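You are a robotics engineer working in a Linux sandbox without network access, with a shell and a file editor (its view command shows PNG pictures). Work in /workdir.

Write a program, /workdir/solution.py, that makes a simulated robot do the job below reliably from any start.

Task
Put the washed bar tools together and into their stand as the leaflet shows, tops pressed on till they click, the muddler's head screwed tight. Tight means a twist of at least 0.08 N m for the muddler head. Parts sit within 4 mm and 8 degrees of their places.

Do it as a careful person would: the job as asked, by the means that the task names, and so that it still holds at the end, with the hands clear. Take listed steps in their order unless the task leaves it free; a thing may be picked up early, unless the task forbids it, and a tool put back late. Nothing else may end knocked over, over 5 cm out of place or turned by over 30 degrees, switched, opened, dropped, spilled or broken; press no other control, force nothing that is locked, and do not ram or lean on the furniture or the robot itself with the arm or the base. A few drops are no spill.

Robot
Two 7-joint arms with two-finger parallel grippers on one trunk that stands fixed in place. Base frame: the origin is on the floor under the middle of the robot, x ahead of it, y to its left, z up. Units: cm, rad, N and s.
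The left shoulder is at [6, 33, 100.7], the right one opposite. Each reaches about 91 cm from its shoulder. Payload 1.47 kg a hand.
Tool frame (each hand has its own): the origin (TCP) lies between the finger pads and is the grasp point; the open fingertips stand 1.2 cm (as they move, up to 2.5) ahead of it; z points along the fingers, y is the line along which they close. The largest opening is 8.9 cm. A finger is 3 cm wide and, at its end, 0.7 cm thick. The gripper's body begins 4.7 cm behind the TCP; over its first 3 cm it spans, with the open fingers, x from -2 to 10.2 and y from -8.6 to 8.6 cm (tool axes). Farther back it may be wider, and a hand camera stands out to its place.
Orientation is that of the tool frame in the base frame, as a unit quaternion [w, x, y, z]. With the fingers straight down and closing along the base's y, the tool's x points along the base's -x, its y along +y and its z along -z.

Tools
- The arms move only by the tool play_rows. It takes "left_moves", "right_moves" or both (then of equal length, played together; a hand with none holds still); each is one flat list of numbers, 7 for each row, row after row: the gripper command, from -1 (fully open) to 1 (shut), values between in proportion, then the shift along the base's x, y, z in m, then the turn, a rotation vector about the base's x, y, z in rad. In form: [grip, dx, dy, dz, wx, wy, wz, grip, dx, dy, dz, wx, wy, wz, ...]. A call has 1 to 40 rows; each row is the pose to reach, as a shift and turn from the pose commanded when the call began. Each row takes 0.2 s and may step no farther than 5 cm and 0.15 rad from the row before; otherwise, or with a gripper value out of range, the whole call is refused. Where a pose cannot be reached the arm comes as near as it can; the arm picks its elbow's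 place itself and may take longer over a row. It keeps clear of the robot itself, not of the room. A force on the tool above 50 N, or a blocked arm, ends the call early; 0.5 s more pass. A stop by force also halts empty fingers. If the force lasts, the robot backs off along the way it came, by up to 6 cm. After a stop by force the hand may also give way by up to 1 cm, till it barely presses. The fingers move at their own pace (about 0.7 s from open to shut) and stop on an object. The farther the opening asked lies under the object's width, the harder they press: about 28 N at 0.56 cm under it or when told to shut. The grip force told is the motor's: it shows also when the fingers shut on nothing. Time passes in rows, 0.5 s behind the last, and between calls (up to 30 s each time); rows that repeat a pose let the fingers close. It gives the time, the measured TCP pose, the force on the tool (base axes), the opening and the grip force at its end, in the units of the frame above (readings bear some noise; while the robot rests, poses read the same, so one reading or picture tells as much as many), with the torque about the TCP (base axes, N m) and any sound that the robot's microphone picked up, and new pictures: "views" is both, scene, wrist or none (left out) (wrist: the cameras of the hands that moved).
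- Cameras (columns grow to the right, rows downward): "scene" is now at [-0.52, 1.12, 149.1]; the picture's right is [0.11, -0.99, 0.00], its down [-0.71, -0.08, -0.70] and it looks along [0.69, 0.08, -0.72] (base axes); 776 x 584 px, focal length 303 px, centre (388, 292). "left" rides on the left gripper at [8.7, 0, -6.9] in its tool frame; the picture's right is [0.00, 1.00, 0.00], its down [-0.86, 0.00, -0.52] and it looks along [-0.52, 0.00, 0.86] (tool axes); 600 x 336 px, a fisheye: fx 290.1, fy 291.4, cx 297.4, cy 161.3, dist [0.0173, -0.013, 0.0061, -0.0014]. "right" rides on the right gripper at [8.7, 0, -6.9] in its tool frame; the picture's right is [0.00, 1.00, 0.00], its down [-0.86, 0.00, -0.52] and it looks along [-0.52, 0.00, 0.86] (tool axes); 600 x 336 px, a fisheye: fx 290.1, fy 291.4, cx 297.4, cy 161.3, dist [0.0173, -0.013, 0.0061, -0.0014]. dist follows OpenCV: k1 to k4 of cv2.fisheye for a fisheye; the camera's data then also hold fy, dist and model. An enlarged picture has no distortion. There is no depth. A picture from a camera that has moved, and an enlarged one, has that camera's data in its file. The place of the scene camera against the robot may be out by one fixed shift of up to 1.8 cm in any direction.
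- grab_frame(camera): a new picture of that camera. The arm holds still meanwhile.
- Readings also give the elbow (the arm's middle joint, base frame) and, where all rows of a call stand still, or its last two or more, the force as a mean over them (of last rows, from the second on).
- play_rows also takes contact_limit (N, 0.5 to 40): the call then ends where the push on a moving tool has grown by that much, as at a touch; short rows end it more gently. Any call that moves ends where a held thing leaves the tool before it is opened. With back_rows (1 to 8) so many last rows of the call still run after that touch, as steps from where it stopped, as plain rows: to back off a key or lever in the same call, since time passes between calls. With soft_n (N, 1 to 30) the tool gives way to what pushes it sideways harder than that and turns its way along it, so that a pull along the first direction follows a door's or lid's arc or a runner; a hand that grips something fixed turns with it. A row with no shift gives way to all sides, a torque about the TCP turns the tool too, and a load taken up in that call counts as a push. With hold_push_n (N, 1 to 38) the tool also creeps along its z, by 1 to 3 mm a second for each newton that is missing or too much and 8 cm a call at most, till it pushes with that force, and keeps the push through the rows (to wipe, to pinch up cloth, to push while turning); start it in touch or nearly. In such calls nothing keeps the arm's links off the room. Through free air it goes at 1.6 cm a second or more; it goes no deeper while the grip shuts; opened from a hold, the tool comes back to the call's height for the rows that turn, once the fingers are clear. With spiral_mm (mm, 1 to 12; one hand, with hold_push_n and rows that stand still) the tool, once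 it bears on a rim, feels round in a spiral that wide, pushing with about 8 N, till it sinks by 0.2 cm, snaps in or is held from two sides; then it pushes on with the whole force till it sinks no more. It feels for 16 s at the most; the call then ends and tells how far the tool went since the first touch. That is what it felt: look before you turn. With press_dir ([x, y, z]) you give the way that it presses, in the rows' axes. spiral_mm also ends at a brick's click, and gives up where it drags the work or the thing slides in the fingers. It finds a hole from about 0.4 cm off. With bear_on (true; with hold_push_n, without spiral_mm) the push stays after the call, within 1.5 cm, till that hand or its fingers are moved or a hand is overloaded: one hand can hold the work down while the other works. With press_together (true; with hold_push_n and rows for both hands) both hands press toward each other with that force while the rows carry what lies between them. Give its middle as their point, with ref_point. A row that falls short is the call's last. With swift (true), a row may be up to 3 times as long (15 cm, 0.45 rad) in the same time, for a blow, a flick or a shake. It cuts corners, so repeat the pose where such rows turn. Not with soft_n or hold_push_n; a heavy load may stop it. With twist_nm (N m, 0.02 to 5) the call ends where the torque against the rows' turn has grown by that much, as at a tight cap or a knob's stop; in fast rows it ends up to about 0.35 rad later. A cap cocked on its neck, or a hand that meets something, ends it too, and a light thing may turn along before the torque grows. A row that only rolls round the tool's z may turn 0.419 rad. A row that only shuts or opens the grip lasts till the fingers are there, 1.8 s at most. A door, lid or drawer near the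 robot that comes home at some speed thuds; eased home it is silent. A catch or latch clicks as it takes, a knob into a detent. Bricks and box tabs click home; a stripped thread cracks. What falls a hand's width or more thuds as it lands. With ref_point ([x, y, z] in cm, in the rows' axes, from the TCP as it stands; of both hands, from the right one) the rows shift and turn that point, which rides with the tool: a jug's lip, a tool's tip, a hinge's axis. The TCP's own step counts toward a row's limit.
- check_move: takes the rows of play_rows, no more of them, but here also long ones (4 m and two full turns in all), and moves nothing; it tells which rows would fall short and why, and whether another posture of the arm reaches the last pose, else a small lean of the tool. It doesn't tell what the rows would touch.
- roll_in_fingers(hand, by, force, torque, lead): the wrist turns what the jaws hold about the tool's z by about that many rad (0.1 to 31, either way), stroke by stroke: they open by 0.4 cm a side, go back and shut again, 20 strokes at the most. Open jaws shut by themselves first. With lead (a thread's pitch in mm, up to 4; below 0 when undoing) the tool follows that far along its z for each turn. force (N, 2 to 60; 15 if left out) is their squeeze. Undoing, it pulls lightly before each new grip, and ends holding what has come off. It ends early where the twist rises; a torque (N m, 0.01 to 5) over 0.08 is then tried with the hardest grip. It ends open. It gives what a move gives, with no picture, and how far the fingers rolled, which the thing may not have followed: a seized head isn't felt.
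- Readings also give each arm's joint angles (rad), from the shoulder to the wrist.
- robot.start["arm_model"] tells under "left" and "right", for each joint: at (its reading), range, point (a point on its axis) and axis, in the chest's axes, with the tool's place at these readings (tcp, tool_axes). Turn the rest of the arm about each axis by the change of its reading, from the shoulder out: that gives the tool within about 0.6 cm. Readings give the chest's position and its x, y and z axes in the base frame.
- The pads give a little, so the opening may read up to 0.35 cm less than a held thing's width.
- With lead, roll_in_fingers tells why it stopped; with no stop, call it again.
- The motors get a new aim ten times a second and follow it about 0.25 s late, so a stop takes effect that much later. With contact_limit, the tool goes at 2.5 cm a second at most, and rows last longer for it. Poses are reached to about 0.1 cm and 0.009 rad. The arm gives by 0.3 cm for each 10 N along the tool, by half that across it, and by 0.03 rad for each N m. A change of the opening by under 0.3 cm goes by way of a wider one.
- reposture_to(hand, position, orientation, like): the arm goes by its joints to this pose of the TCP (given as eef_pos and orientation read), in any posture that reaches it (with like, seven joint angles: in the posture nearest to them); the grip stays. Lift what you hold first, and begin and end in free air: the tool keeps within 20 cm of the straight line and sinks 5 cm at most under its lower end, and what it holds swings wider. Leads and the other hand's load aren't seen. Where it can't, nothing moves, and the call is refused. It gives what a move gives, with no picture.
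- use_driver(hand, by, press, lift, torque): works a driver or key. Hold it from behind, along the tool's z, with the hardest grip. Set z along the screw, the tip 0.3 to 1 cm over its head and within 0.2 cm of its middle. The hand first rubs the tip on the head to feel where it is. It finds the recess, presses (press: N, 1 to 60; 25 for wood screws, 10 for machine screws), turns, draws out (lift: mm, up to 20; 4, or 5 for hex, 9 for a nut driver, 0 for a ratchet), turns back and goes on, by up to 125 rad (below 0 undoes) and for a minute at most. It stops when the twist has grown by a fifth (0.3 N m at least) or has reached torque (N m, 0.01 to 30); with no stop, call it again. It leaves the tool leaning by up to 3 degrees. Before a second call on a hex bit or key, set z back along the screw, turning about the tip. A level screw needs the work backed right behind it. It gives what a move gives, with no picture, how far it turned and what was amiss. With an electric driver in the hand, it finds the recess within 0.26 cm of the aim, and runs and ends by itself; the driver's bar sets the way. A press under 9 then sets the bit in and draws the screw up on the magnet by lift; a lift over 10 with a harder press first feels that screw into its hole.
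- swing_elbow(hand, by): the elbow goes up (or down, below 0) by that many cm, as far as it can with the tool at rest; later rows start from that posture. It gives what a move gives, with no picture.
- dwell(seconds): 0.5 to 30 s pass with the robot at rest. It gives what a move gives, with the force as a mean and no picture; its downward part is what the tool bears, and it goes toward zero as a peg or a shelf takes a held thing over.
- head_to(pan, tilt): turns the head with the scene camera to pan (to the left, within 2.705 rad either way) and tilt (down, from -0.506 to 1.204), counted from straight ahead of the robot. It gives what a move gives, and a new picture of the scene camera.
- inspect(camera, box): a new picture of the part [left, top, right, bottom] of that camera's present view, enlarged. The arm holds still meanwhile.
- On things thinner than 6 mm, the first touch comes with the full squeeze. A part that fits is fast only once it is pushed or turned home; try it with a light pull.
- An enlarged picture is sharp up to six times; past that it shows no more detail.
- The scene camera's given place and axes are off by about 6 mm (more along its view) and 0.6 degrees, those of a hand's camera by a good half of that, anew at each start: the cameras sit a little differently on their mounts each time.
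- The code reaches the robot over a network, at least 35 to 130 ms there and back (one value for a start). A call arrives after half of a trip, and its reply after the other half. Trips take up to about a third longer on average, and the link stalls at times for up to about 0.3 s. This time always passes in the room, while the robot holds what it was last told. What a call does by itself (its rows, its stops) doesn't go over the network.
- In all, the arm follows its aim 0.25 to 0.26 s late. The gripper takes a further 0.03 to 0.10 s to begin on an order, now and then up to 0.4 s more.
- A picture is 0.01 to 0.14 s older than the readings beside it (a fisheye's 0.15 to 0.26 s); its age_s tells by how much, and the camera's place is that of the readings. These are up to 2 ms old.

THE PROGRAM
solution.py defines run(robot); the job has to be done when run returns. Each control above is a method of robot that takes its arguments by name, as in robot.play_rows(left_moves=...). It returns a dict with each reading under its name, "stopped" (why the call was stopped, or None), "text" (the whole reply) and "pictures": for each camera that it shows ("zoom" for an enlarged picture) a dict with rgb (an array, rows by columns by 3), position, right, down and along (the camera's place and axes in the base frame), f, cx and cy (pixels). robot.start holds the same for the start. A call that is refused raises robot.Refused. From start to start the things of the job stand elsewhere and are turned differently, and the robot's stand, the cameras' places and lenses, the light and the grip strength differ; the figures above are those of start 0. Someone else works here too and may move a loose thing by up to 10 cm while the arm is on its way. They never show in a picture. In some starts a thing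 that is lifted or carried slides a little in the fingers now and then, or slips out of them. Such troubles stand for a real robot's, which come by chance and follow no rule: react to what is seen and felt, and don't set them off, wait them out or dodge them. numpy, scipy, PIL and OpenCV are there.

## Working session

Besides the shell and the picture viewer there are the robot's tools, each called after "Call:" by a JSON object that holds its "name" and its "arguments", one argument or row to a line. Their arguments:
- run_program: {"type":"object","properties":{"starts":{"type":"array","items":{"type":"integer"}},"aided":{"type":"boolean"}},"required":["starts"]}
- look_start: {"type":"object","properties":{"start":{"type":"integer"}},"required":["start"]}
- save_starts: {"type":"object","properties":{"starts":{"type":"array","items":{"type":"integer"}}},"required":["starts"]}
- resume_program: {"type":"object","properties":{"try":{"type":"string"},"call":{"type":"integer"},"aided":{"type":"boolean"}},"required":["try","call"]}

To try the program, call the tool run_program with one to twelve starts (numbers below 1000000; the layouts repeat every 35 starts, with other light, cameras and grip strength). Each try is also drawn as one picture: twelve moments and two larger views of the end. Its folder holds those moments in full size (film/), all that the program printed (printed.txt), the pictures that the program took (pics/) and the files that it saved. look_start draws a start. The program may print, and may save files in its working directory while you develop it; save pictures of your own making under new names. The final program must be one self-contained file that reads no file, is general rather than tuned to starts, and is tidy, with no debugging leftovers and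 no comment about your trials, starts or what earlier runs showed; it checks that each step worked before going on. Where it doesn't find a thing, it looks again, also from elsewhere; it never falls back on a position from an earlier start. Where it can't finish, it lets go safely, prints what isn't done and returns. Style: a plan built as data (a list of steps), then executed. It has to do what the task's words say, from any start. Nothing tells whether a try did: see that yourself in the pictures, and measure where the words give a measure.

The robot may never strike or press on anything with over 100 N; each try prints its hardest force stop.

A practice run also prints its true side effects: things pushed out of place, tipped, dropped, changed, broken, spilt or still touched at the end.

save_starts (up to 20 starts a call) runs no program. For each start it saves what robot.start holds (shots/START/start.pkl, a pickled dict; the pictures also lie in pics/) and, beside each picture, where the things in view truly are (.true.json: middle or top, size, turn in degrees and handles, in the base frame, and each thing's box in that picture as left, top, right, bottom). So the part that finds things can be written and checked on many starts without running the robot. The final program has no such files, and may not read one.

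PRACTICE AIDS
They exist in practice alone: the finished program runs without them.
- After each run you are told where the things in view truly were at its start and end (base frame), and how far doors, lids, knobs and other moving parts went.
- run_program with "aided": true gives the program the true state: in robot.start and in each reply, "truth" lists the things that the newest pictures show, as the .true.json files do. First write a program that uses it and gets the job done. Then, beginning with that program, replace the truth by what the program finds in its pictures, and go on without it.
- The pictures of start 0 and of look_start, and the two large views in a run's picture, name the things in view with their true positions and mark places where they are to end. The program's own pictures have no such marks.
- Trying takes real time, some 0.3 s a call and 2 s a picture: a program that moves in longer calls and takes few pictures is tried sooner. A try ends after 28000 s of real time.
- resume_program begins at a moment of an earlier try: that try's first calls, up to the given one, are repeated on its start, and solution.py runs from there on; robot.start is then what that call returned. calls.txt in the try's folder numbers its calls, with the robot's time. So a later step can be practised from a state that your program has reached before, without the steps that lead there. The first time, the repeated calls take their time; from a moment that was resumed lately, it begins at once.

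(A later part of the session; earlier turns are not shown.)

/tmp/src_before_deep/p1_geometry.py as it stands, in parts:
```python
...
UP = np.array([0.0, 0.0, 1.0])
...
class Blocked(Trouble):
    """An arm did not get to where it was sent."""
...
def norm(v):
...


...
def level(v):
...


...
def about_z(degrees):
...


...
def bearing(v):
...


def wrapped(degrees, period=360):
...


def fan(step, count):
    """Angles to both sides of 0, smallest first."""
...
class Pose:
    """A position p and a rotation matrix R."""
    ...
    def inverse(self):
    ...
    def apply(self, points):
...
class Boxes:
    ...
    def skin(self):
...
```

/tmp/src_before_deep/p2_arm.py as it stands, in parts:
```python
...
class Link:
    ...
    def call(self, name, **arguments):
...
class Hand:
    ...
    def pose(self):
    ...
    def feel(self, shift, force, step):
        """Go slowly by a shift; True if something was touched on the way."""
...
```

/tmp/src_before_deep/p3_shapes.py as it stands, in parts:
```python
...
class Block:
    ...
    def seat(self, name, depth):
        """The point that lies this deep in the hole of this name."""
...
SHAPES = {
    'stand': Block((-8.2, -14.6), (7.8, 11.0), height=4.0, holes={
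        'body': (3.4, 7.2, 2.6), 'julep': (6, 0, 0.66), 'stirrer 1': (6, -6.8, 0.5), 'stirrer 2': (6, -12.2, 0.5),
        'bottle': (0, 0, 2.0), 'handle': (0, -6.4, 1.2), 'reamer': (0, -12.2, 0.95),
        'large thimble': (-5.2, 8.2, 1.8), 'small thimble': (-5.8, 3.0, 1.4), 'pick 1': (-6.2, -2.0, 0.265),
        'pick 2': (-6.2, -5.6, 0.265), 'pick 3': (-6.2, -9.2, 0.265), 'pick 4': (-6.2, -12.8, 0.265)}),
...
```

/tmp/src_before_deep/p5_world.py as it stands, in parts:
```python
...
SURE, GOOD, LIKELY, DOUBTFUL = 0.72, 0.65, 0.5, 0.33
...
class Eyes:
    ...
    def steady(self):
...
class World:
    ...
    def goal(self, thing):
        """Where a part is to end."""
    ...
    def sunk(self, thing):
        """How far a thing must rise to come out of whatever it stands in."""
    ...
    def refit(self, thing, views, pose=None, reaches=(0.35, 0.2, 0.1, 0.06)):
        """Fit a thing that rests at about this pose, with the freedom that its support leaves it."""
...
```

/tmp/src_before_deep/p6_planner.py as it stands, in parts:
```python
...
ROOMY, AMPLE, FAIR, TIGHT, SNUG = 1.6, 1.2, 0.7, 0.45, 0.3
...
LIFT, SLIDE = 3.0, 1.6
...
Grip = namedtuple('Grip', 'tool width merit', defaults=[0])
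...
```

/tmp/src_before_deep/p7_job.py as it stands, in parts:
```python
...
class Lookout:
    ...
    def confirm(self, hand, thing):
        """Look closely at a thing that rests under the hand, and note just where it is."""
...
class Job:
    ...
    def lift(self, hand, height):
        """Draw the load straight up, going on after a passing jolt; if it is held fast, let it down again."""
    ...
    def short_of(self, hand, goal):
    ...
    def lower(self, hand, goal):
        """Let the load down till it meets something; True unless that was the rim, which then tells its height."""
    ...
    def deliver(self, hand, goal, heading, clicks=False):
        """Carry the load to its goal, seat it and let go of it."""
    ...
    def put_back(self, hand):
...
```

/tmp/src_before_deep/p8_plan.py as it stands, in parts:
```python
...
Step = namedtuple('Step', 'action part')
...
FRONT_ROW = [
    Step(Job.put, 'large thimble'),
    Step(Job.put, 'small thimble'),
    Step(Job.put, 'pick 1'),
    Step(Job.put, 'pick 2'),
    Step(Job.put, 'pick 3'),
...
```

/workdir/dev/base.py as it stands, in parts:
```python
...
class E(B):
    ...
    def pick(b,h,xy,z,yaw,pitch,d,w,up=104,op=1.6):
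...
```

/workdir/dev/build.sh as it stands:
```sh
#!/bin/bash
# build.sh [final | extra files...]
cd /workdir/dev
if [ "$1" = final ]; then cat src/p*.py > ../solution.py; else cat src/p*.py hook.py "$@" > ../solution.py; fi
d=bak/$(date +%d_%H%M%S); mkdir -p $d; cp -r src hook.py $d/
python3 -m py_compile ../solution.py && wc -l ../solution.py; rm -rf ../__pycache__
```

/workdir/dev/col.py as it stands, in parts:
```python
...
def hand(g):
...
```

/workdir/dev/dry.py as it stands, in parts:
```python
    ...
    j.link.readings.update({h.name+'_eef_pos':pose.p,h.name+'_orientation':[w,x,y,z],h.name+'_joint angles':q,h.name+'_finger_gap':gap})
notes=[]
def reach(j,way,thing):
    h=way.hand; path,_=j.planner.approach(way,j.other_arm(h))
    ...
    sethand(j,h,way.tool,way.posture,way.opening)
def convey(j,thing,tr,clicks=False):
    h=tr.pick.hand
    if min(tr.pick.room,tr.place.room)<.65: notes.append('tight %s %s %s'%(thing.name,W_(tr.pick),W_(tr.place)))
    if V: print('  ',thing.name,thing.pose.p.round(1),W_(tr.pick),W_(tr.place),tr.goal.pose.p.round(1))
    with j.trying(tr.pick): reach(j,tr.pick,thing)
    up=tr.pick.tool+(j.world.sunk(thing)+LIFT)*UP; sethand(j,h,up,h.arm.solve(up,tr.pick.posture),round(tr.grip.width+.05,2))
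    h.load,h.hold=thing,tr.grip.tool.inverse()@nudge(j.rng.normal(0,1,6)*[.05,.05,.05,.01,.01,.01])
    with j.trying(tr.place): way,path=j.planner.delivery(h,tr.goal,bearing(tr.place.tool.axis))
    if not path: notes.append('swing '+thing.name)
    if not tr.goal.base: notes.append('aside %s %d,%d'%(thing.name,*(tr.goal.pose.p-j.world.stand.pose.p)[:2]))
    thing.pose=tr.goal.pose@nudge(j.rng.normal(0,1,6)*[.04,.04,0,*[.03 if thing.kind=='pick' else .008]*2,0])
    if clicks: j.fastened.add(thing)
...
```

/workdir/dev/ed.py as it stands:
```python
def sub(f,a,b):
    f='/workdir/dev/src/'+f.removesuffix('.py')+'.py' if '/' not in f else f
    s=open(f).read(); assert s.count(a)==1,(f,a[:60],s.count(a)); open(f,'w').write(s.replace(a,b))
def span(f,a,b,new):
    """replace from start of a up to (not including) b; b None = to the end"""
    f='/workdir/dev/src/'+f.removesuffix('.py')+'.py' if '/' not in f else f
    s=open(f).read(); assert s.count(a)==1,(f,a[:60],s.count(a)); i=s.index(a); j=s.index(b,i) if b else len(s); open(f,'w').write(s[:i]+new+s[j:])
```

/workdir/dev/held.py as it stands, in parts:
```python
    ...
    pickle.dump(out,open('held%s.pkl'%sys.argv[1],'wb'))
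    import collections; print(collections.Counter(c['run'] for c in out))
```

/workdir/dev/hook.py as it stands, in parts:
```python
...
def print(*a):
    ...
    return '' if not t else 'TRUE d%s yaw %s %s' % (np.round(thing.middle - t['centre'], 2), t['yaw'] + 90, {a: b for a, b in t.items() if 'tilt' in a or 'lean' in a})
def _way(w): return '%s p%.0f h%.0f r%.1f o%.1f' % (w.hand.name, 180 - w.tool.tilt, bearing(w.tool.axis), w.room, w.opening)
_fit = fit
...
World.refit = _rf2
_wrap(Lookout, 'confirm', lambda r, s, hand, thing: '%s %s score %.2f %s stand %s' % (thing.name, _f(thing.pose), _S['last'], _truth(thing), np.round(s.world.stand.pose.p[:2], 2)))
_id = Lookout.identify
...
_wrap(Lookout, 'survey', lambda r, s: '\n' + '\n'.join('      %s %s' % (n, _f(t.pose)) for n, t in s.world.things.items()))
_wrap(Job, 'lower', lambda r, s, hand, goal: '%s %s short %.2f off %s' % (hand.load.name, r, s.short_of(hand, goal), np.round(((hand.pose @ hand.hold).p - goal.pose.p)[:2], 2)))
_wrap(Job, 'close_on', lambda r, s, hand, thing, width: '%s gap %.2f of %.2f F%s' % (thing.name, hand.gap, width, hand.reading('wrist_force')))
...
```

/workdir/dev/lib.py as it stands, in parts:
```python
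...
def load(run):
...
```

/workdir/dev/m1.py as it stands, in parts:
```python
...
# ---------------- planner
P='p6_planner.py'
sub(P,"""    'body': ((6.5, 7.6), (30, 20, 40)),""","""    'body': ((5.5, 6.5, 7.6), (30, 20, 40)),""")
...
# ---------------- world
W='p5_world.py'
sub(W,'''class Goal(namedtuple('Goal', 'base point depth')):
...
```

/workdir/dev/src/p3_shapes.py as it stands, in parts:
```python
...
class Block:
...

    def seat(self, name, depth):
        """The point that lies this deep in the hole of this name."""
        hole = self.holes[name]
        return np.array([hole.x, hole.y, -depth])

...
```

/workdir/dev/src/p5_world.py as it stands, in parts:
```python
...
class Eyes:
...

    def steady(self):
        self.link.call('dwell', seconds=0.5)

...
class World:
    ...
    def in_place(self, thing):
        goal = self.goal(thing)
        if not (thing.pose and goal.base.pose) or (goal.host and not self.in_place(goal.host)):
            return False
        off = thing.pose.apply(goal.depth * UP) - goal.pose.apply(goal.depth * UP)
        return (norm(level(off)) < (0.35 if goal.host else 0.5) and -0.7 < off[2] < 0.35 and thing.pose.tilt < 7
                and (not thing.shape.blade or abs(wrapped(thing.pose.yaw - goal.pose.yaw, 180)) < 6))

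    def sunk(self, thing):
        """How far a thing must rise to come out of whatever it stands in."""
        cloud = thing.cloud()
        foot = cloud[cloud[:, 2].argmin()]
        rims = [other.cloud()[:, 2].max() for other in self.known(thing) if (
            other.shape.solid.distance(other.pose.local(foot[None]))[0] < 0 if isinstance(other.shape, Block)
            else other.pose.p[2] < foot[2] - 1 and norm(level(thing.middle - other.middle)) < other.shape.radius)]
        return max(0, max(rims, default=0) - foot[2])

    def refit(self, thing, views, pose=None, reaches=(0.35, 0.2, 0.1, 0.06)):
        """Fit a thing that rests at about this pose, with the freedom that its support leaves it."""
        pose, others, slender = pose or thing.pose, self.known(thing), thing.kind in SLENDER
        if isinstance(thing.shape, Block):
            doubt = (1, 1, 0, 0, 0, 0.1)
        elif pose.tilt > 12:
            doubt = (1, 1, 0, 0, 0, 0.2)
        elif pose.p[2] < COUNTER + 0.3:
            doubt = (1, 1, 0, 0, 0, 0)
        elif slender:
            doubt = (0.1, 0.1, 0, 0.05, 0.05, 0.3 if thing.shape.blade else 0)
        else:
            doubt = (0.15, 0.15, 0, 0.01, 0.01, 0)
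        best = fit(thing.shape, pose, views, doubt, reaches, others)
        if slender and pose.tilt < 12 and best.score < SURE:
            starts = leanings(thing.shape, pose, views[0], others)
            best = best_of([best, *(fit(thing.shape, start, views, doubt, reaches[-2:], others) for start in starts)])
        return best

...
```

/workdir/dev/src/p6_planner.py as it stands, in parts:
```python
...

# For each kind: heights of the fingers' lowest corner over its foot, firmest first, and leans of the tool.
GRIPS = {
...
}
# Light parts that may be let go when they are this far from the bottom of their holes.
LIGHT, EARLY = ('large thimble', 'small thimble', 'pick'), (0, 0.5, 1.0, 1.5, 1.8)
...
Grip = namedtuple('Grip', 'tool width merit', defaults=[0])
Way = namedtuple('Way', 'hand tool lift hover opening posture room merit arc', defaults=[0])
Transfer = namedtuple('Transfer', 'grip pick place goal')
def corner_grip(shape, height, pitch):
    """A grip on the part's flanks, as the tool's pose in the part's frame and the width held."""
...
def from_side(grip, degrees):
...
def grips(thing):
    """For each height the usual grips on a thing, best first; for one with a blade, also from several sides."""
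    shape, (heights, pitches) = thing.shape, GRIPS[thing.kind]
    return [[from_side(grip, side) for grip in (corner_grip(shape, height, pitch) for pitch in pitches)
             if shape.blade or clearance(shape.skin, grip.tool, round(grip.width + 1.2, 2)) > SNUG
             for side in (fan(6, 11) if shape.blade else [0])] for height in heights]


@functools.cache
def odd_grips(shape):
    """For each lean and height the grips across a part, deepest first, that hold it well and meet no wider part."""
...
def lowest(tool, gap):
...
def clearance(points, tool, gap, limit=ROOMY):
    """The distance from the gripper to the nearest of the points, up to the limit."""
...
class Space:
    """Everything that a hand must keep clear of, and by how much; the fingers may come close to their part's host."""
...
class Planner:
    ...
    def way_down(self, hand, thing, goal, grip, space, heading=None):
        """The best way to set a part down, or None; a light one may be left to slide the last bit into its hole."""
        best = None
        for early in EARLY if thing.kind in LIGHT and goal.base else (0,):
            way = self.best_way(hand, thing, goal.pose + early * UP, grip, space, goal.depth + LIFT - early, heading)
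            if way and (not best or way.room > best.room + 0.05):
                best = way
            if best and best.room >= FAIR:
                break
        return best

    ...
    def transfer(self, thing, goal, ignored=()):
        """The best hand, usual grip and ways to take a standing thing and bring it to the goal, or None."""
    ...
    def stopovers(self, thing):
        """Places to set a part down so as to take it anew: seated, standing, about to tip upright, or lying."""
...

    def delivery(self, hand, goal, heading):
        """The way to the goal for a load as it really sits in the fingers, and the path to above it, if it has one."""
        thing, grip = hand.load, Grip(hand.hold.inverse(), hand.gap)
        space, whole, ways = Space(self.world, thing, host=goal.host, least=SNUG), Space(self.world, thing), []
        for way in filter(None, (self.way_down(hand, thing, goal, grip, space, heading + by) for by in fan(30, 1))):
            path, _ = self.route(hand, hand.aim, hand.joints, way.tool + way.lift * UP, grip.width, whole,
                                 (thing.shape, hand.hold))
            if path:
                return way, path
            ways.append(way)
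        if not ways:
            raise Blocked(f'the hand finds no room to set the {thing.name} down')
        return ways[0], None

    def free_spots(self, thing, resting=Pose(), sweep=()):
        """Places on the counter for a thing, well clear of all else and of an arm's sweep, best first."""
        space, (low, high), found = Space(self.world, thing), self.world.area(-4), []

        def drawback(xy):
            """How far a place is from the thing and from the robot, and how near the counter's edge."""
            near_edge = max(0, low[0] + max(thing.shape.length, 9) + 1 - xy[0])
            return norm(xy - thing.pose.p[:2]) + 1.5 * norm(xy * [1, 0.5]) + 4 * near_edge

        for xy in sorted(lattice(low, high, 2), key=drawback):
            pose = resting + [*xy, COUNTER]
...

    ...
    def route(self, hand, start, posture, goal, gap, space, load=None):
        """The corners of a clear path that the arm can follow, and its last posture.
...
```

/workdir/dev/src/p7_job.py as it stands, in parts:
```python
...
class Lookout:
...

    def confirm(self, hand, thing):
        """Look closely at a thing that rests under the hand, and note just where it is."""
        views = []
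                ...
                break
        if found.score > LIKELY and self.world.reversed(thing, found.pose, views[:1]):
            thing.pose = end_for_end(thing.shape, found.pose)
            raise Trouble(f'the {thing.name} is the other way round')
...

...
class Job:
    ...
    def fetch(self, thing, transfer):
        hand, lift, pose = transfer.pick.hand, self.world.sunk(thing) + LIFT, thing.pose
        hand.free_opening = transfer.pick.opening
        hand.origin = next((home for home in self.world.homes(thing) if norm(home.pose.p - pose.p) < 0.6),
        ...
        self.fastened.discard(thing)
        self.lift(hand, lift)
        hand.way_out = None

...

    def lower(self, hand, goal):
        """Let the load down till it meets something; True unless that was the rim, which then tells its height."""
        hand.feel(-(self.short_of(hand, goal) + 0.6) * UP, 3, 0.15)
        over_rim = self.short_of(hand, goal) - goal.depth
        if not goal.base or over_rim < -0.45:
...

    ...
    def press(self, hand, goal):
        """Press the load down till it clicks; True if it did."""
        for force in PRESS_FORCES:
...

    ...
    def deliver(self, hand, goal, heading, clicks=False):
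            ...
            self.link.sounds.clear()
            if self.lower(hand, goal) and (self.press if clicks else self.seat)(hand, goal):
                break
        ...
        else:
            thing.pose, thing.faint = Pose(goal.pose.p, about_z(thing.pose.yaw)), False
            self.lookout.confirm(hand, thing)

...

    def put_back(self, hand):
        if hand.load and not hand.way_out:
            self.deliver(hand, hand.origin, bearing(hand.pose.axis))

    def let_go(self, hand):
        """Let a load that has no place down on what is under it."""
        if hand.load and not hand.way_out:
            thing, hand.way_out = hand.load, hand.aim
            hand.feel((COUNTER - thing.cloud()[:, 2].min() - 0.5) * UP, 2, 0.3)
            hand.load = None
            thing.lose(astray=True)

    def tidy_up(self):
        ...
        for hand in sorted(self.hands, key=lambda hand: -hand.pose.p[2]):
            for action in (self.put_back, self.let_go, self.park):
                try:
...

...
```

```bash
cd /workdir/dev; cat > _e.py <<'EOF'
from ed import *
sub('p6_planner',"'hand tool lift hover opening posture room merit arc', defaults=[0])","'hand tool lift hover opening posture room merit arc early', defaults=[0, 0])")
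sub('p6_planner',"""way.room > best.room + 0.05):
                best = way
""","""way.room > best.room + 0.05):
                best = way._replace(early=early)
""")
sub('p5_world',"""    def steady(self):
        self.link.call('dwell', seconds=0.5)""","""    def steady(self, seconds=0.5):
        self.link.call('dwell', seconds=seconds)""")
sub('p5_world',"reaches[-2:]","reaches[-3:]")
span('p5_world',"        off = thing.pose.apply(goal.depth * UP)","    def sunk",'''        off = thing.pose.apply(goal.depth * UP) - goal.pose.apply(goal.depth * UP)
        if thing.shape.blade and (abs(wrapped(thing.pose.yaw - goal.pose.yaw, 180)) > 6
                                  or norm(level(thing.middle - goal.pose.p)) > 0.38):
            return False
        return norm(level(off)) < (0.35 if goal.host else 0.5) and -0.7 < off[2] < 0.35 and thing.pose.tilt < 7

''')
sub('p7_job','''    def confirm(self, hand, thing):
        """Look closely at a thing that rests under the hand, and note just where it is."""''','''    def confirm(self, hand, thing, caught=None):
        """Look closely at a thing that rests under the hand, or may have caught on its way, and note where it is."""''')
sub('p7_job','''                break
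        if found.score > LIKELY and self.world.reversed''','''                break
        else:
            other = self.world.refit(thing, views, caught) if caught else found
            found = other if other.score > found.score + 0.15 else found
        if found.score > LIKELY and self.world.reversed''')
span('p7_job',"    def lower(self","        over_rim =",'''    def lower(self, hand, goal, early):
        """Let the load down into its place; True unless it met the rim, which then tells its height."""
        hand.feel(((early or -0.6) - self.short_of(hand, goal)) * UP, 3, 0.15)
''')
span('p7_job',"    def seat(self","        \"\"\"Press the load",'''    def seat(self, hand, goal, early):
        """Push the load lightly home; True if it is so far in that it may be let go."""
        if goal.base and self.short_of(hand, goal) > early + 0.25:
            hand.feel(((early or -0.3) - self.short_of(hand, goal)) * UP, 7, 0.15)
        return self.short_of(hand, goal) < max(early + 0.6, goal.depth / 2)

    def press(self, hand):
''')
sub('p7_job',"if self.lower(hand, goal) and (self.press if clicks else self.seat)(hand, goal):","if self.lower(hand, goal, way.early) and (self.press(hand) if clicks else self.seat(hand, goal, way.early)):")
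span('p7_job',"        else:\n            thing.pose, thing.faint = Pose(goal.pose.p","    def convey",'''            return
        if thing.shape.blade:
            self.eyes.steady(3)  # It rocks in its hole for a while.
        released, thing.pose, thing.faint = thing.pose, Pose(goal.pose.p, about_z(thing.pose.yaw)), False
        self.lookout.confirm(hand, thing, caught=released)

''')
sub('p7_job',"""        hand, lift, pose = transfer.pick.hand, self.world.sunk(thing) + LIFT, thing.pose
""","""        hand, pose = transfer.pick.hand, thing.pose
""")
sub('p7_job',"self.lift(hand, lift)","self.lift(hand, transfer.pick.lift)")
span('p7_job',"    def put_back","    def let_go",'''    def put_back(self, hand):
        if hand.load and not hand.way_out:
            self.deliver(hand, hand.origin, bearing(hand.pose.axis))

    def put_down(self, hand):
        """Set a load that cannot go back down at the first place that the hand can get to."""
        if hand.load and not hand.way_out:
            for hand.origin in self.planner.stopovers(hand.load):
                if self.planner.ways_with_load(hand, hand.origin, bearing(hand.pose.axis)):
                    return self.put_back(hand)

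''')
sub('p7_job',"(self.put_back, self.let_go, self.park)","(self.put_back, self.put_down, self.let_go, self.park)")
span('p6_planner',"    def delivery(","    def free_spots",'''    def ways_with_load(self, hand, goal, heading):
        """The ways to set a load down as it really sits in the fingers, from about this heading."""
        grip, space = Grip(hand.hold.inverse(), hand.gap), Space(self.world, hand.load, host=goal.host, least=SNUG)
        return filter(None, (self.way_down(hand, hand.load, goal, grip, space, heading + by) for by in fan(30, 1)))

    def delivery(self, hand, goal, heading):
        """The way to the goal for a load, and the path to above it, if it has one."""
        space, first = Space(self.world, hand.load), None
        for way in self.ways_with_load(hand, goal, heading):
            path, _ = self.route(hand, hand.aim, hand.joints, way.tool + way.lift * UP, hand.gap, space,
                                 (hand.load.shape, hand.hold))
            if path:
                return way, path
            first = first or way
        if not first:
            raise Blocked(f'the hand finds no room to set the {hand.load.name} down')
        return first, None

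''')
sub('p7_job',"""            for hand.origin in self.planner.stopovers(hand.load):
                if self.planner.ways_with_load(hand, hand.origin, bearing(hand.pose.axis)):
                    return self.put_back(hand)
""","""            for place in self.planner.stopovers(hand.load):
                if any(self.planner.ways_with_load(hand, place, bearing(hand.pose.axis))):
                    hand.origin = place
                    return self.put_back(hand)
""")
sub('/workdir/dev/hook.py',"lambda r, s, hand, goal: '%s %s short","lambda r, s, hand, goal, early: '%s %s short")
sub('/workdir/dev/hook.py',"lambda r, s, hand, thing: '%s %s score","lambda r, s, hand, thing, **k: '%s %s score")
sub('/workdir/dev/hook.py',"'%s p%.0f h%.0f r%.1f o%.1f' % (w.hand.name, 180 - w.tool.tilt, bearing(w.tool.axis), w.room, w.opening)","'%s p%.0f h%.0f r%.1f o%.1f z%.1f e%.1f' % (w.hand.name, 180 - w.tool.tilt, bearing(w.tool.axis), w.room, w.opening, lowest(w.tool, w.opening), w.early)")
sub('/workdir/dev/dry.py',"    if V: print('  ',thing.name","    if tr.goal.base: USED.append((thing.name,round(lowest(tr.grip.tool,tr.grip.width),1),round(180-tr.place.tool.tilt),tr.place.early))\n    if V: print('  ',thing.name")
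sub('/workdir/dev/dry.py',"notes=[]\n","notes=[]; USED=[]\n")
open('/workdir/dev/dry.py','a').write("    import collections\n    for k,v in sorted(collections.Counter(USED).items()): print(k[0],*k[1:],'x',v,end=' | ')\n")
EOF
python3 _e.py; export OMP_NUM_THREADS=1; (timeout 400 python3 dry.py 0 10 > /tmp/d0.txt 2>&1 &  timeout 400 python3 dry.py 10 20 > /tmp/d1.txt 2>&1; wait); cat /tmp/d0.txt; echo; cat /tmp/d1.txt
```

```text
0 [56. -8.] 11s !all done
1 [61. -8.] 11s !all done
2 [66. -8.] 15s tight stirrer 2 right p33 h-8 r0.6 right p33 h-12 r0.7; tight julep right p46 h46 r0.5 right p46 h42 r1.6; aside small thimble -13,4; !all done
3 [71. -8.] 13s aside large thimble -13,5; !all done
4 [56. -3.] 12s aside large thimble -13,4; !all done
5 [61. -3.] 12s aside reamer -11,-37; !all done
6 [66. -3.] 10s !all done
7 [71. -3.] 14s aside reamer -9,-39; swing bottle; !all done
8 [56.  2.] 12s aside reamer -7,-39; !all done
9 [61.  2.] 11s !all done
body 5.5 30 0 x 10 | bottle 3.6 40 0 x 6 | bottle 3.6 48 0 x 3 | bottle 3.6 56 0 x 1 | cap 0.5 15 0 x 2 | cap 0.5 25 0 x 8 | handle 7.8 20 0 x 1 | handle 7.8 30 0 x 9 | head 0.5 14 0 x 3 | head 0.5 22 0 x 7 | julep 3.8 46 0 x 10 | large thimble 2.1 30 1.5 x 10 | pick 1 5.2 33 0 x 10 | pick 2 5.2 17 0 x 3 | pick 2 5.2 25 0 x 1 | pick 2 5.2 25 0.5 x 1 | pick 2 5.2 25 1.0 x 1 | pick 2 5.2 33 0 x 1 | pick 2 5.2 33 1.0 x 2 | pick 2 5.2 40 1.0 x 1 | pick 3 5.2 25 1.0 x 1 | pick 3 5.2 25 1.5 x 3 | pick 3 5.2 33 1.5 x 1 | pick 3 5.2 33 1.8 x 1 | pick 3 6.7 25 1.0 x 2 | pick 3 6.7 33 1.0 x 1 | pick 3 6.7 33 1.5 x 1 | pick 4 5.2 17 0 x 1 | pick 4 5.2 40 0 x 9 | pourer 1.6 20 0 x 10 | reamer 5.3 30 0 x 10 | small thimble 2.1 20 1.5 x 1 | small thimble 2.1 20 1.8 x 1 | small thimble 2.1 40 1.5 x 8 | stirrer 1 9.4 33 0 x 10 | stirrer 2 8.0 33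 0 x 1 | stirrer 2 9.4 33 0 x 8 | stirrer 2 9.4 40 0 x 1 | top 3.9 25 0 x 10 | 
10 [66.  2.] 11s aside large thimble -13,5; !all done
11 [71.  2.] 15s aside reamer 5,-39; !all done
12 [56.  7.] 15s !all done
13 [61.  7.] 11s aside reamer -7,-39; !all done
14 [66.  7.] 13s aside reamer 3,-39; aside small thimble -7,-35; !all done
15 [71.  7.] 12s !all done
16 [56. 12.] 17s aside bottle -7,-35; aside large thimble -7,-33; !all done
17 [61. 12.] 11s aside large thimble -7,16; !all done
18 [66. 12.] 11s aside reamer 3,-39; !all done
19 [71. 12.] 18s aside large thimble -13,5; aside small thimble -7,-33; tight screw ['left p88 h-0 r1.0', 'right p22 h51 r1.2'] 60; !all done
body 5.5 30 0 x 10 | bottle 3.6 40 0 x 4 | bottle 3.6 48 0 x 3 | bottle 3.6 56 0 x 3 | cap 0.5 25 0 x 8 | cap 0.5 35 0 x 2 | handle 7.8 30 0 x 9 | handle 7.8 40 0 x 1 | head 0.5 22 0 x 7 | head 0.5 30 0 x 1 | head 0.5 38 0 x 2 | julep 3.8 46 0 x 10 | large thimble 2.1 20 1.5 x 1 | large thimble 2.1 30 1.5 x 9 | pick 1 5.2 33 0 x 10 | pick 2 5.2 17 0 x 7 | pick 2 5.2 17 1.5 x 1 | pick 2 5.2 25 0 x 2 | pick 3 5.2 17 0 x 1 | pick 3 5.2 17 1.8 x 1 | pick 3 5.2 25 1.5 x 6 | pick 3 5.2 33 1.5 x 1 | pick 3 6.7 25 1.5 x 1 | pick 4 5.2 17 0 x 2 | pick 4 5.2 40 0 x 8 | pourer 1.6 20 0 x 10 | reamer 5.3 30 0 x 10 | small thimble 2.1 20 1.5 x 1 | small thimble 2.1 30 1.5 x 3 | small thimble 2.1 40 1.5 x 6 | stirrer 1 9.4 33 0 x 9 | stirrer 1 9.4 40 0 x 1 | stirrer 2 9.4 33 0 x 7 | stirrer 2 9.4 40 0 x 3 | top 3.9 15 0 x 1 | top 3.9 25 0 x 9 | 
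```

```bash
cd /workdir/dev; cat > _e.py <<'EOF'
from ed import *
span('p6_planner',"# For each kind: heights","# Light parts that",'''# For each kind: heights of the fingers' lowest corner over its foot, firmest first, each with leans of the tool.
LEANS = (30, 20, 40)
GRIPS = {
    'body': {5.5: LEANS, 6.5: LEANS, 7.6: LEANS},
    'top': {3.85: (25, 15, 35)},
    'cap': {0.5: (25, 15, 35)},
    'bottle': {3.6: (40, 48, 56), 7.7: LEANS},
    'pourer': {1.55: (20, 28, 12, 36)},
    'handle': {7.8: LEANS, 9: LEANS, 10.4: LEANS},
    'head': {0.5: (22, 30, 14, 38), 0.7: (22, 30, 14, 38)},
    'reamer': {5.3: LEANS, 7.3: LEANS},
    'large thimble': {2.1: LEANS, 4: LEANS, 4.8: LEANS},
    'small thimble': {2.1: LEANS, 3.6: LEANS},
    'pick': {3.55: (58, 64), 5.2: (33, 25, 40, 17), 6.7: (33, 25, 40, 17)},
    'stirrer': {9.4: (33, 25, 40), 8: (33, 25, 40)},
    'julep': {3.8: (46, 54, 60)},
}
''')
span('p6_planner',"    shape, (heights, pitches) =","@functools.cache\ndef odd_grips",'''    sides = fan(6, 11) if thing.shape.blade else [0]
    return [[from_side(corner_grip(thing.shape, height, pitch), side) for pitch in pitches for side in sides]
            for height, pitches in GRIPS[thing.kind].items()]


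''')
EOF
python3 _e.py; export OMP_NUM_THREADS=1; python3 -c "
from lib import *
s=SHAPES['pick']
for p in (50,54,58,64):
    g=corner_grip(s,3.55,p); print(p,g.width,clearance(s.skin[s.skin[:,2]>7.6],g.tool,.34,2), g.tool.apply([8.7,0,-6.9]))
s=SHAPES['reamer']
for p in (58,64,70):
    g=corner_grip(s,3.55,p); print(p,g.width,clearance(s.skin[s.skin[:,2]>7.99],g.tool,1.66,2), g.tool.apply([8.7,0,-6.9]))
"; (timeout 400 python3 dry.py 0 10 > /tmp/d0.txt 2>&1 &  timeout 400 python3 dry.py 10 20 v > /tmp/d1.txt 2>&1; wait); cat /tmp/d0.txt; echo; grep -v "^   [a-oq-z]" /tmp/d1.txt | grep -v "^   pou"
```

```text
50 0.34 0.05624024368801428 [-1.032  0.    17.396]
54 0.34 0.23966617266897505 [-1.996  0.    17.318]
58 0.34 0.4073087737068024 [-2.953  0.    17.173]
64 0.34 0.6253514788674698 [-4.363  0.    16.831]
58 1.66 0.24748815881222058 [-3.009  0.    17.208]
64 1.66 0.5500632762130877 [-4.422  0.    16.86 ]
70 1.66 0.8290679510466639 [-5.791  0.    16.367]
0 [56. -8.] 9s !all done
1 [61. -8.] 9s !all done
2 [66. -8.] 14s tight stirrer 2 right p33 h-8 r0.6 right p33 h-12 r0.7; tight julep right p46 h46 r0.5 right p46 h42 r1.6; aside small thimble -13,4; !all done
3 [71. -8.] 11s aside large thimble -13,5; !all done
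4 [56. -3.] 12s aside large thimble -13,4; !all done
5 [61. -3.] 10s aside reamer -11,-37; !all done
6 [66. -3.] 9s !all done
7 [71. -3.] 12s aside reamer -9,-39; swing bottle; !all done
8 [56.  2.] 10s aside reamer -7,-39; !all done
9 [61.  2.] 10s !all done
body 5.5 30 0 x 10 | bottle 3.6 40 0 x 6 | bottle 3.6 48 0 x 3 | bottle 3.6 56 0 x 1 | cap 0.5 15 0 x 2 | cap 0.5 25 0 x 8 | handle 7.8 20 0 x 1 | handle 7.8 30 0 x 9 | head 0.5 14 0 x 3 | head 0.5 22 0 x 7 | julep 3.8 46 0 x 10 | large thimble 2.1 30 1.5 x 10 | pick 1 3.6 58 0 x 8 | pick 1 3.6 64 0 x 2 | pick 2 3.6 58 0 x 10 | pick 3 3.6 58 0 x 8 | pick 3 3.6 64 0 x 2 | pick 4 3.6 58 0 x 10 | pourer 1.6 20 0 x 10 | reamer 5.3 30 0 x 10 | small thimble 2.1 20 1.5 x 1 | small thimble 2.1 20 1.8 x 1 | small thimble 2.1 40 1.5 x 8 | stirrer 1 9.4 33 0 x 10 | stirrer 2 8.0 33 0 x 1 | stirrer 2 9.4 33 0 x 8 | stirrer 2 9.4 40 0 x 1 | top 3.9 25 0 x 10 | 
   pick 1 [ 56.4 -19.2  80.6] right p58 h15 r1.5 right p58 h31 r1.5 [60.  -0.2 80.8]
   pick 2 [ 56.4 -26.2  80.6] right p58 h8 r1.5 right p58 h58 r1.3 [60.  -3.8 80.8]
   pick 3 [ 61.8 -19.2  80.6] right p58 h14 r1.5 right p58 h70 r1.3 [60.  -7.4 80.8]
   pick 4 [ 61.8 -26.2  80.6] right p58 h7 r1.5 right p58 h22 r1.5 [ 60.  -11.   80.8]
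10 [66.  2.] 9s aside large thimble -13,5; !all done
   pick 1 [ 58.7 -19.4  80.6] right p58 h14 r1.5 right p58 h29 r1.5 [65.1 -0.1 80.8]
   pick 2 [ 58.9 -26.4  80.6] right p58 h7 r1.5 right p58 h26 r1.5 [65.1 -3.7 80.8]
   pick 3 [ 64.1 -19.3  80.6] right p58 h13 r1.5 right p58 h68 r1.5 [65.1 -7.3 80.8]
   pick 4 [ 64.3 -26.3  80.6] right p58 h7 r1.5 right p58 h65 r1.5 [ 65.1 -10.9  80.8]
11 [71.  2.] 13s aside reamer 5,-39; !all done
   pick 1 [ 46.8 -12.8  80.6] right p58 h11 r1.5 right p58 h41 r1.5 [50.1  4.8 80.8]
   pick 2 [ 46.7 -19.8  80.6] right p58 h18 r1.5 right p58 h23 r1.2 [50.1  1.2 80.8]
   pick 3 [ 52.2 -12.9  80.6] right p58 h9 r1.5 right p58 h35 r1.5 [50.1 -2.4 80.8]
   pick 4 [ 52.1 -19.9  80.6] right p58 h16 r1.5 right p58 h32 r1.5 [50.1 -6.  80.8]
12 [56.  7.] 11s !all done
   pick 1 [ 50.6 -13.9  80.6] right p58 h8 r1.5 right p58 h38 r1.5 [54.8  4.8 80.8]
   pick 2 [ 50.3 -20.9  80.6] right p58 h15 r1.5 right p58 h20 r1.5 [54.8  1.2 80.8]
   pick 3 [ 56.  -14.1  80.6] right p58 h6 r1.5 right p58 h32 r1.5 [54.8 -2.4 80.8]
   pick 4 [ 55.7 -21.1  80.6] right p58 h13 r1.5 right p58 h74 r1.5 [54.8 -6.  80.8]
13 [61.  7.] 10s aside reamer -7,-39; !all done
   pick 1 [ 52.3 -15.1  80.6] right p58 h21 r1.5 right p58 h35 r1.5 [60.   4.7 80.8]
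   pick 2 [ 52.7 -22.1  80.6] right p58 h13 r1.5 right p58 h47 r1.5 [60.   1.1 80.8]
   pick 3 [ 57.7 -14.8  80.6] right p58 h19 r1.5 right p58 h30 r1.5 [60.  -2.5 80.8]
   pick 4 [ 58.1 -21.8  80.6] right p58 h12 r1.5 right p58 h87 r1.5 [60.  -6.1 80.8]
14 [66.  7.] 11s aside reamer 3,-39; aside small thimble -7,-35; !all done
   pick 1 [ 60.4 -14.2  80.6] right p58 h4 r1.5 right p58 h33 r1.5 [65.   4.7 80.8]
   pick 2 [ 60.  -21.2  80.6] right p58 h12 r1.5 right p58 h30 r1.5 [65.   1.1 80.8]
   pick 3 [ 65.8 -14.5  80.6] right p58 h17 r1.4 right p58 h27 r1.5 [65.  -2.5 80.8]
   pick 4 [ 65.3 -21.5  80.6] right p58 h11 r1.5 right p58 h70 r1.4 [65.  -6.1 80.8]
15 [71.  7.] 11s swing pick 4; !all done
   pick 1 [46.9 -7.9 80.6] left p58 h-45 r1.5 left p58 h2 r1.5 [50.   9.9 80.8]
   pick 2 [ 46.9 -14.9  80.6] right p58 h24 r1.5 right p58 h57 r1.4 [50.   6.3 80.8]
   pick 3 [52.3 -7.9 80.6] right p58 h13 r1.5 right p58 h39 r1.5 [50.   2.7 80.8]
   pick 4 [ 52.3 -14.9  80.6] right p58 h21 r1.5 right p58 h66 r1.4 [50.  -0.9 80.8]
16 [56. 12.] 17s swing bottle; aside bottle -7,-35; aside large thimble -7,-33; !all done
   pick 1 [ 50.7 -10.   80.6] right p58 h12 r1.5 right p58 h41 r1.5 [55.   9.8 80.8]
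   pick 2 [ 50.7 -17.   80.6] right p58 h20 r1.5 right p58 h24 r1.3 [55.   6.2 80.8]
   pick 3 [ 56.1 -10.   80.6] right p58 h10 r1.5 right p58 h21 r1.5 [55.   2.6 80.8]
   pick 4 [ 56.1 -17.   80.6] right p58 h18 r1.5 right p58 h18 r1.5 [55.  -1.  80.8]
17 [61. 12.] 9s aside large thimble -7,16; !all done
   pick 1 [53.6 -9.1 80.6] left p58 h-41 r1.5 left p58 h-8 r1.5 [59.9  9.8 80.8]
   pick 2 [ 53.9 -16.1  80.6] right p58 h19 r1.5 right p58 h21 r1.5 [59.9  6.2 80.8]
   pick 3 [59.  -8.9 80.6] right p58 h9 r1.5 right p58 h63 r1.5 [59.9  2.6 80.8]
   pick 4 [ 59.3 -15.9  80.6] right p58 h18 r1.5 right p58 h76 r1.5 [59.9 -1.  80.8]
18 [66. 12.] 9s aside reamer 3,-39; !all done
   pick 1 [61.2 -8.2 80.6] left p58 h-37 r1.5 left p58 h-6 r1.4 [65.   9.8 80.8]
   pick 2 [ 61.  -15.2  80.6] right p58 h18 r1.5 right p58 h34 r1.4 [65.   6.2 80.8]
   pick 3 [66.6 -8.3 80.6] right p58 h7 r1.5 right p58 h16 r1.5 [65.   2.6 80.8]
   pick 4 [ 66.4 -15.3  80.6] right p58 h16 r1.5 right p58 h58 r1.5 [65.  -1.  80.8]
19 [71. 12.] 15s aside large thimble -13,5; aside small thimble -7,-33; tight screw ['left p88 h-0 r1.0', 'right p22 h51 r1.2'] 60; !all done
body 5.5 30 0 x 10 | bottle 3.6 40 0 x 7 | bottle 3.6 48 0 x 2 | bottle 3.6 56 0 x 1 | cap 0.5 25 0 x 8 | cap 0.5 35 0 x 2 | handle 7.8 30 0 x 9 | handle 7.8 40 0 x 1 | head 0.5 22 0 x 7 | head 0.5 30 0 x 1 | head 0.5 38 0 x 2 | julep 3.8 46 0 x 10 | large thimble 2.1 20 1.5 x 1 | large thimble 2.1 30 1.5 x 9 | pick 1 3.6 58 0 x 10 | pick 2 3.6 58 0 x 10 | pick 3 3.6 58 0 x 10 | pick 4 3.6 58 0 x 10 | pourer 1.6 20 0 x 10 | reamer 5.3 30 0 x 10 | small thimble 2.1 20 1.5 x 1 | small thimble 2.1 30 1.5 x 3 | small thimble 2.1 40 1.5 x 6 | stirrer 1 9.4 33 0 x 9 | stirrer 1 9.4 40 0 x 1 | stirrer 2 9.4 33 0 x 7 | stirrer 2 9.4 40 0 x 3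 | top 3.9 15 0 x 1 | top 3.9 25 0 x 9 | 
```

```bash
cd /workdir/dev; cat > short.py <<'EOF'

PLAN = [Step(Job.put, 'reamer'), Step(Job.put, 'bottle'), Step(Job.press_on, 'pourer')] + FRONT_ROW
ROUNDS = (PLAN, PLAN)
EOF
bash build.sh short.py
```

```text
2761 ../solution.py
```

Call:
{"name": "run_program", "arguments": {
  "starts": [33,60,29,50],
  "aided": true
}}

```text
start 33: the program ran to its end; ended at 793 s after 530 calls; force stops 0; side effects: none; picture: runs/025_start33/film.png
truly, at the start (base frame, cm): brass shaker body middle [46.7, 17.1, 84.9], turned 164.0 degrees; bitters bottle middle [72.8, 37.9, 84.8], turned 179.0 degrees; wooden muddler handle middle [56.9, 23.1, 86.9], turned -84.0 degrees; large thimble measure middle [64.7, 21.8, 83.3], turned 117.0 degrees; small thimble measure middle [53.2, -26.3, 82.7], turned 28.0 degrees; brass stirrer middle [62.2, -14.0, 89.9], turned -90.0 degrees; brass stirrer middle [62.2, -21.0, 89.9], turned -90.0 degrees; cocktail pick middle [56.7, -14.1, 85.1], turned -90.0 degrees; cocktail pick middle [51.3, -14.1, 85.1], turned -90.0 degrees; cocktail pick middle [56.7, -21.1, 85.1], turned -90.0 degrees; cocktail pick middle [51.3, -21.1, 85.1], turned -90.0 degrees; julep strainer middle [68.2, -17.5, 87.6], turned -90.0 degrees; lemon reamer middle [70.6, -29.0, 86.3], turned 104.0 degrees; brass strainer top middle [59.8, 32.7, 82.5], turned -138.0 degrees; brass shaker cap middle [50.9, 25.4, 81.0], turned 87.0 degrees; muddler head middle [46.1, 3.9, 81.3], turned 67.0 degrees
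truly, at the end (base frame, cm): brass shaker body middle [46.7, 17.1, 84.9], turned 164.0 degrees; bitters bottle middle [61.2, 6.7, 85.6], turned 164.0 degrees; wooden muddler handle middle [56.9, 23.1, 86.9], turned -84.0 degrees; large thimble measure middle [56.0, 15.0, 84.1], turned -143.0 degrees; small thimble measure middle [55.5, 9.7, 83.5], turned 7.0 degrees; brass stirrer middle [62.2, -14.0, 89.9], turned -90.0 degrees; brass stirrer middle [62.2, -21.0, 89.9], turned -90.0 degrees; cocktail pick middle [55.1, -2.4, 85.3], turned -36.0 degrees; cocktail pick middle [54.8, 4.6, 85.3], turned -60.0 degrees; cocktail pick middle [54.9, -6.2, 85.3], turned -39.0 degrees; cocktail pick middle [54.8, 1.0, 85.3], turned -53.0 degrees; julep strainer middle [68.2, -17.5, 87.6], turned -90.0 degrees; lemon reamer middle [61.3, -5.4, 87.1], turned 94.0 degrees; brass strainer top middle [59.8, 32.7, 82.5], turned -138.0 degrees; brass shaker cap middle [50.9, 25.4, 81.0], turned 87.0 degrees; muddler head middle [46.1, 3.9, 81.3], turned 67.0 degrees
#176 the reamer does not line up with its place
#215 the reamer is not where it was
#530 all done

start 60: the program ran to its end; ended at 605 s after 372 calls; force stops 0; side effects: none; picture: runs/025_start60/film.png
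truly, at the start (base frame, cm): brass shaker body middle [56.2, 30.2, 84.9], turned -89.0 degrees; bitters bottle middle [81.6, 33.8, 84.8], turned 80.0 degrees; wooden muddler handle middle [65.7, 24.1, 86.9], turned -58.0 degrees; large thimble measure middle [63.3, 30.3, 83.3], turned 141.0 degrees; small thimble measure middle [57.7, 7.4, 82.7], turned -167.0 degrees; brass stirrer middle [72.2, -14.0, 89.9], turned -90.0 degrees; brass stirrer middle [72.2, -21.0, 89.9], turned -90.0 degrees; cocktail pick middle [66.7, -14.1, 85.1], turned -90.0 degrees; cocktail pick middle [61.3, -14.1, 85.1], turned -90.0 degrees; cocktail pick middle [66.7, -21.1, 85.1], turned -90.0 degrees; cocktail pick middle [61.3, -21.1, 85.1], turned -90.0 degrees; julep strainer middle [78.2, -17.5, 87.6], turned -90.0 degrees; lemon reamer middle [66.3, -28.3, 86.3], turned 68.0 degrees; brass strainer top middle [73.4, 32.1, 82.5], turned 119.0 degrees; brass shaker cap middle [54.9, 21.0, 81.0], turned -22.0 degrees; muddler head middle [58.5, -7.4, 81.3], turned 108.0 degrees
truly, at the end (base frame, cm): brass shaker body middle [56.2, 30.2, 84.9], turned -89.0 degrees; bitters bottle middle [71.1, 6.8, 85.6], turned 57.0 degrees; wooden muddler handle middle [65.7, 24.1, 86.9], turned -58.0 degrees; large thimble measure middle [66.0, 15.0, 84.1], turned 156.0 degrees; small thimble measure middle [65.4, 9.8, 83.5], turned 130.0 degrees; brass stirrer middle [72.2, -14.0, 89.9], turned -90.0 degrees; brass stirrer middle [72.2, -21.0, 89.9], turned -90.0 degrees; cocktail pick middle [64.9, -2.6, 85.3], turned -79.0 degrees; cocktail pick middle [64.8, 4.7, 85.3], turned -73.0 degrees; cocktail pick middle [65.1, -5.9, 85.3], turned -14.0 degrees; cocktail pick middle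 [65.2, 1.4, 85.3], turned -40.0 degrees; julep strainer middle [78.2, -17.5, 87.6], turned -90.0 degrees; lemon reamer middle [71.1, -5.5, 87.1], turned 71.0 degrees; brass strainer top middle [73.4, 32.1, 82.5], turned 119.0 degrees; brass shaker cap middle [54.9, 21.0, 81.0], turned -22.0 degrees; muddler head middle [58.5, -7.4, 81.3], turned 108.0 degrees
#165 no longer in place: red syrup
#372 all done

start 29: the program ran to its end; ended at 580 s after 349 calls; force stops 0; side effects: none; picture: runs/025_start29/film.png
truly, at the start (base frame, cm): brass shaker body middle [88.0, 40.0, 84.9], turned 152.0 degrees; bitters bottle middle [66.2, 37.3, 84.8], turned -143.0 degrees; wooden muddler handle middle [63.0, 27.7, 86.9], turned -119.0 degrees; large thimble measure middle [55.7, 19.7, 83.3], turned -146.0 degrees; small thimble measure middle [76.3, 30.7, 82.7], turned 116.0 degrees; brass stirrer middle [71.8, -10.7, 89.9], turned -90.0 degrees; brass stirrer middle [71.8, -17.7, 89.9], turned -90.0 degrees; cocktail pick middle [66.3, -10.7, 85.1], turned -90.0 degrees; cocktail pick middle [60.9, -10.7, 85.1], turned -90.0 degrees; cocktail pick middle [66.3, -17.7, 85.1], turned -90.0 degrees; cocktail pick middle [60.9, -17.7, 85.1], turned -90.0 degrees; julep strainer middle [77.8, -14.2, 87.6], turned -90.0 degrees; lemon reamer middle [61.0, -25.6, 86.3], turned -2.0 degrees; brass strainer top middle [57.3, 44.5, 82.5], turned -179.0 degrees; brass shaker cap middle [54.6, 35.3, 81.0], turned 101.0 degrees; muddler head middle [55.5, 13.2, 81.3], turned 7.0 degrees
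truly, at the end (base frame, cm): brass shaker body middle [88.0, 40.0, 84.9], turned 152.0 degrees; bitters bottle middle [71.2, 11.7, 85.6], turned -146.0 degrees; wooden muddler handle middle [63.0, 27.7, 86.9], turned -119.0 degrees; large thimble measure middle [66.0, 20.1, 84.1], turned -103.0 degrees; small thimble measure middle [65.3, 14.9, 83.5], turned 46.0 degrees; brass stirrer middle [71.8, -10.7, 89.9], turned -90.0 degrees; brass stirrer middle [71.8, -17.7, 89.9], turned -90.0 degrees; cocktail pick middle [65.1, 2.8, 85.3], turned -81.0 degrees; cocktail pick middle [64.9, 9.6, 85.3], turned -73.0 degrees; cocktail pick middle [64.9, -1.2, 85.3], turned -73.0 degrees; cocktail pick middle [64.8, 6.3, 85.3], turned -40.0 degrees; julep strainer middle [77.8, -14.2, 87.6], turned -90.0 degrees; lemon reamer middle [71.2, -0.5, 87.1], turned 17.0 degrees; brass strainer top middle [57.3, 44.5, 82.5], turned -179.0 degrees; brass shaker cap middle [54.6, 35.3, 81.0], turned 101.0 degrees; muddler head middle [55.5, 13.2, 81.3], turned 7.0 degrees
#80 the reamer is not where it was
#349 all done

start 50: the program ran to its end; ended at 1009 s after 647 calls; force stops 0; side effects: none; picture: runs/025_start50/film.png
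truly, at the start (base frame, cm): brass shaker body middle [58.0, 26.2, 84.9], turned -92.0 degrees; bitters bottle middle [66.5, 37.8, 84.8], turned -111.0 degrees; wooden muddler handle middle [51.0, 23.2, 86.9], turned -89.0 degrees; large thimble measure middle [42.3, -4.2, 83.3], turned -92.0 degrees; small thimble measure middle [39.5, 14.4, 82.7], turned 56.0 degrees; brass stirrer middle [55.7, -13.2, 89.9], turned -96.0 degrees; brass stirrer middle [55.1, -20.2, 89.9], turned -96.0 degrees; cocktail pick middle [50.3, -12.8, 85.1], turned -96.0 degrees; cocktail pick middle [44.9, -12.3, 85.1], turned -96.0 degrees; cocktail pick middle [49.6, -19.8, 85.1], turned -96.0 degrees; cocktail pick middle [44.2, -19.2, 85.1], turned -96.0 degrees; julep strainer middle [61.4, -17.3, 87.6], turned -96.0 degrees; lemon reamer middle [58.6, -27.5, 86.3], turned 127.0 degrees; brass strainer top middle [55.6, 35.9, 82.5], turned -53.0 degrees; brass shaker cap middle [40.3, 26.4, 81.0], turned -122.0 degrees; muddler head middle [48.1, 35.9, 81.3], turned -168.0 degrees
truly, at the end (base frame, cm): brass shaker body middle [58.0, 26.2, 84.9], turned -92.0 degrees; bitters bottle middle [56.1, 6.9, 85.6], turned 111.0 degrees; wooden muddler handle middle [51.0, 23.2, 86.9], turned -89.0 degrees; large thimble measure middle [51.1, 15.1, 84.1], turned -35.0 degrees; small thimble measure middle [50.4, 9.8, 83.5], turned -20.0 degrees; brass stirrer middle [55.7, -13.3, 89.9], turned -96.0 degrees; brass stirrer middle [55.1, -20.2, 89.9], turned -96.0 degrees; cocktail pick middle [50.0, -2.6, 85.3], turned -39.0 degrees; cocktail pick middle [49.8, 4.6, 85.3], turned -71.0 degrees; cocktail pick middle [49.8, -6.0, 85.3], turned -66.0 degrees; cocktail pick middle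 [50.2, 1.0, 85.3], turned -31.0 degrees; julep strainer middle [61.4, -17.3, 87.6], turned -96.0 degrees; lemon reamer middle [56.2, -5.4, 87.1], turned 75.0 degrees; brass strainer top middle [55.6, 35.9, 82.5], turned -53.0 degrees; brass shaker cap middle [40.3, 26.4, 81.0], turned -122.0 degrees; muddler head middle [48.1, 35.9, 81.3], turned -168.0 degrees
#90 the reamer is not where it was
#132 the bottle is not where it was
#300 the bottle does not line up with its place
#370 the pourer left the fingers
#647 all done
```

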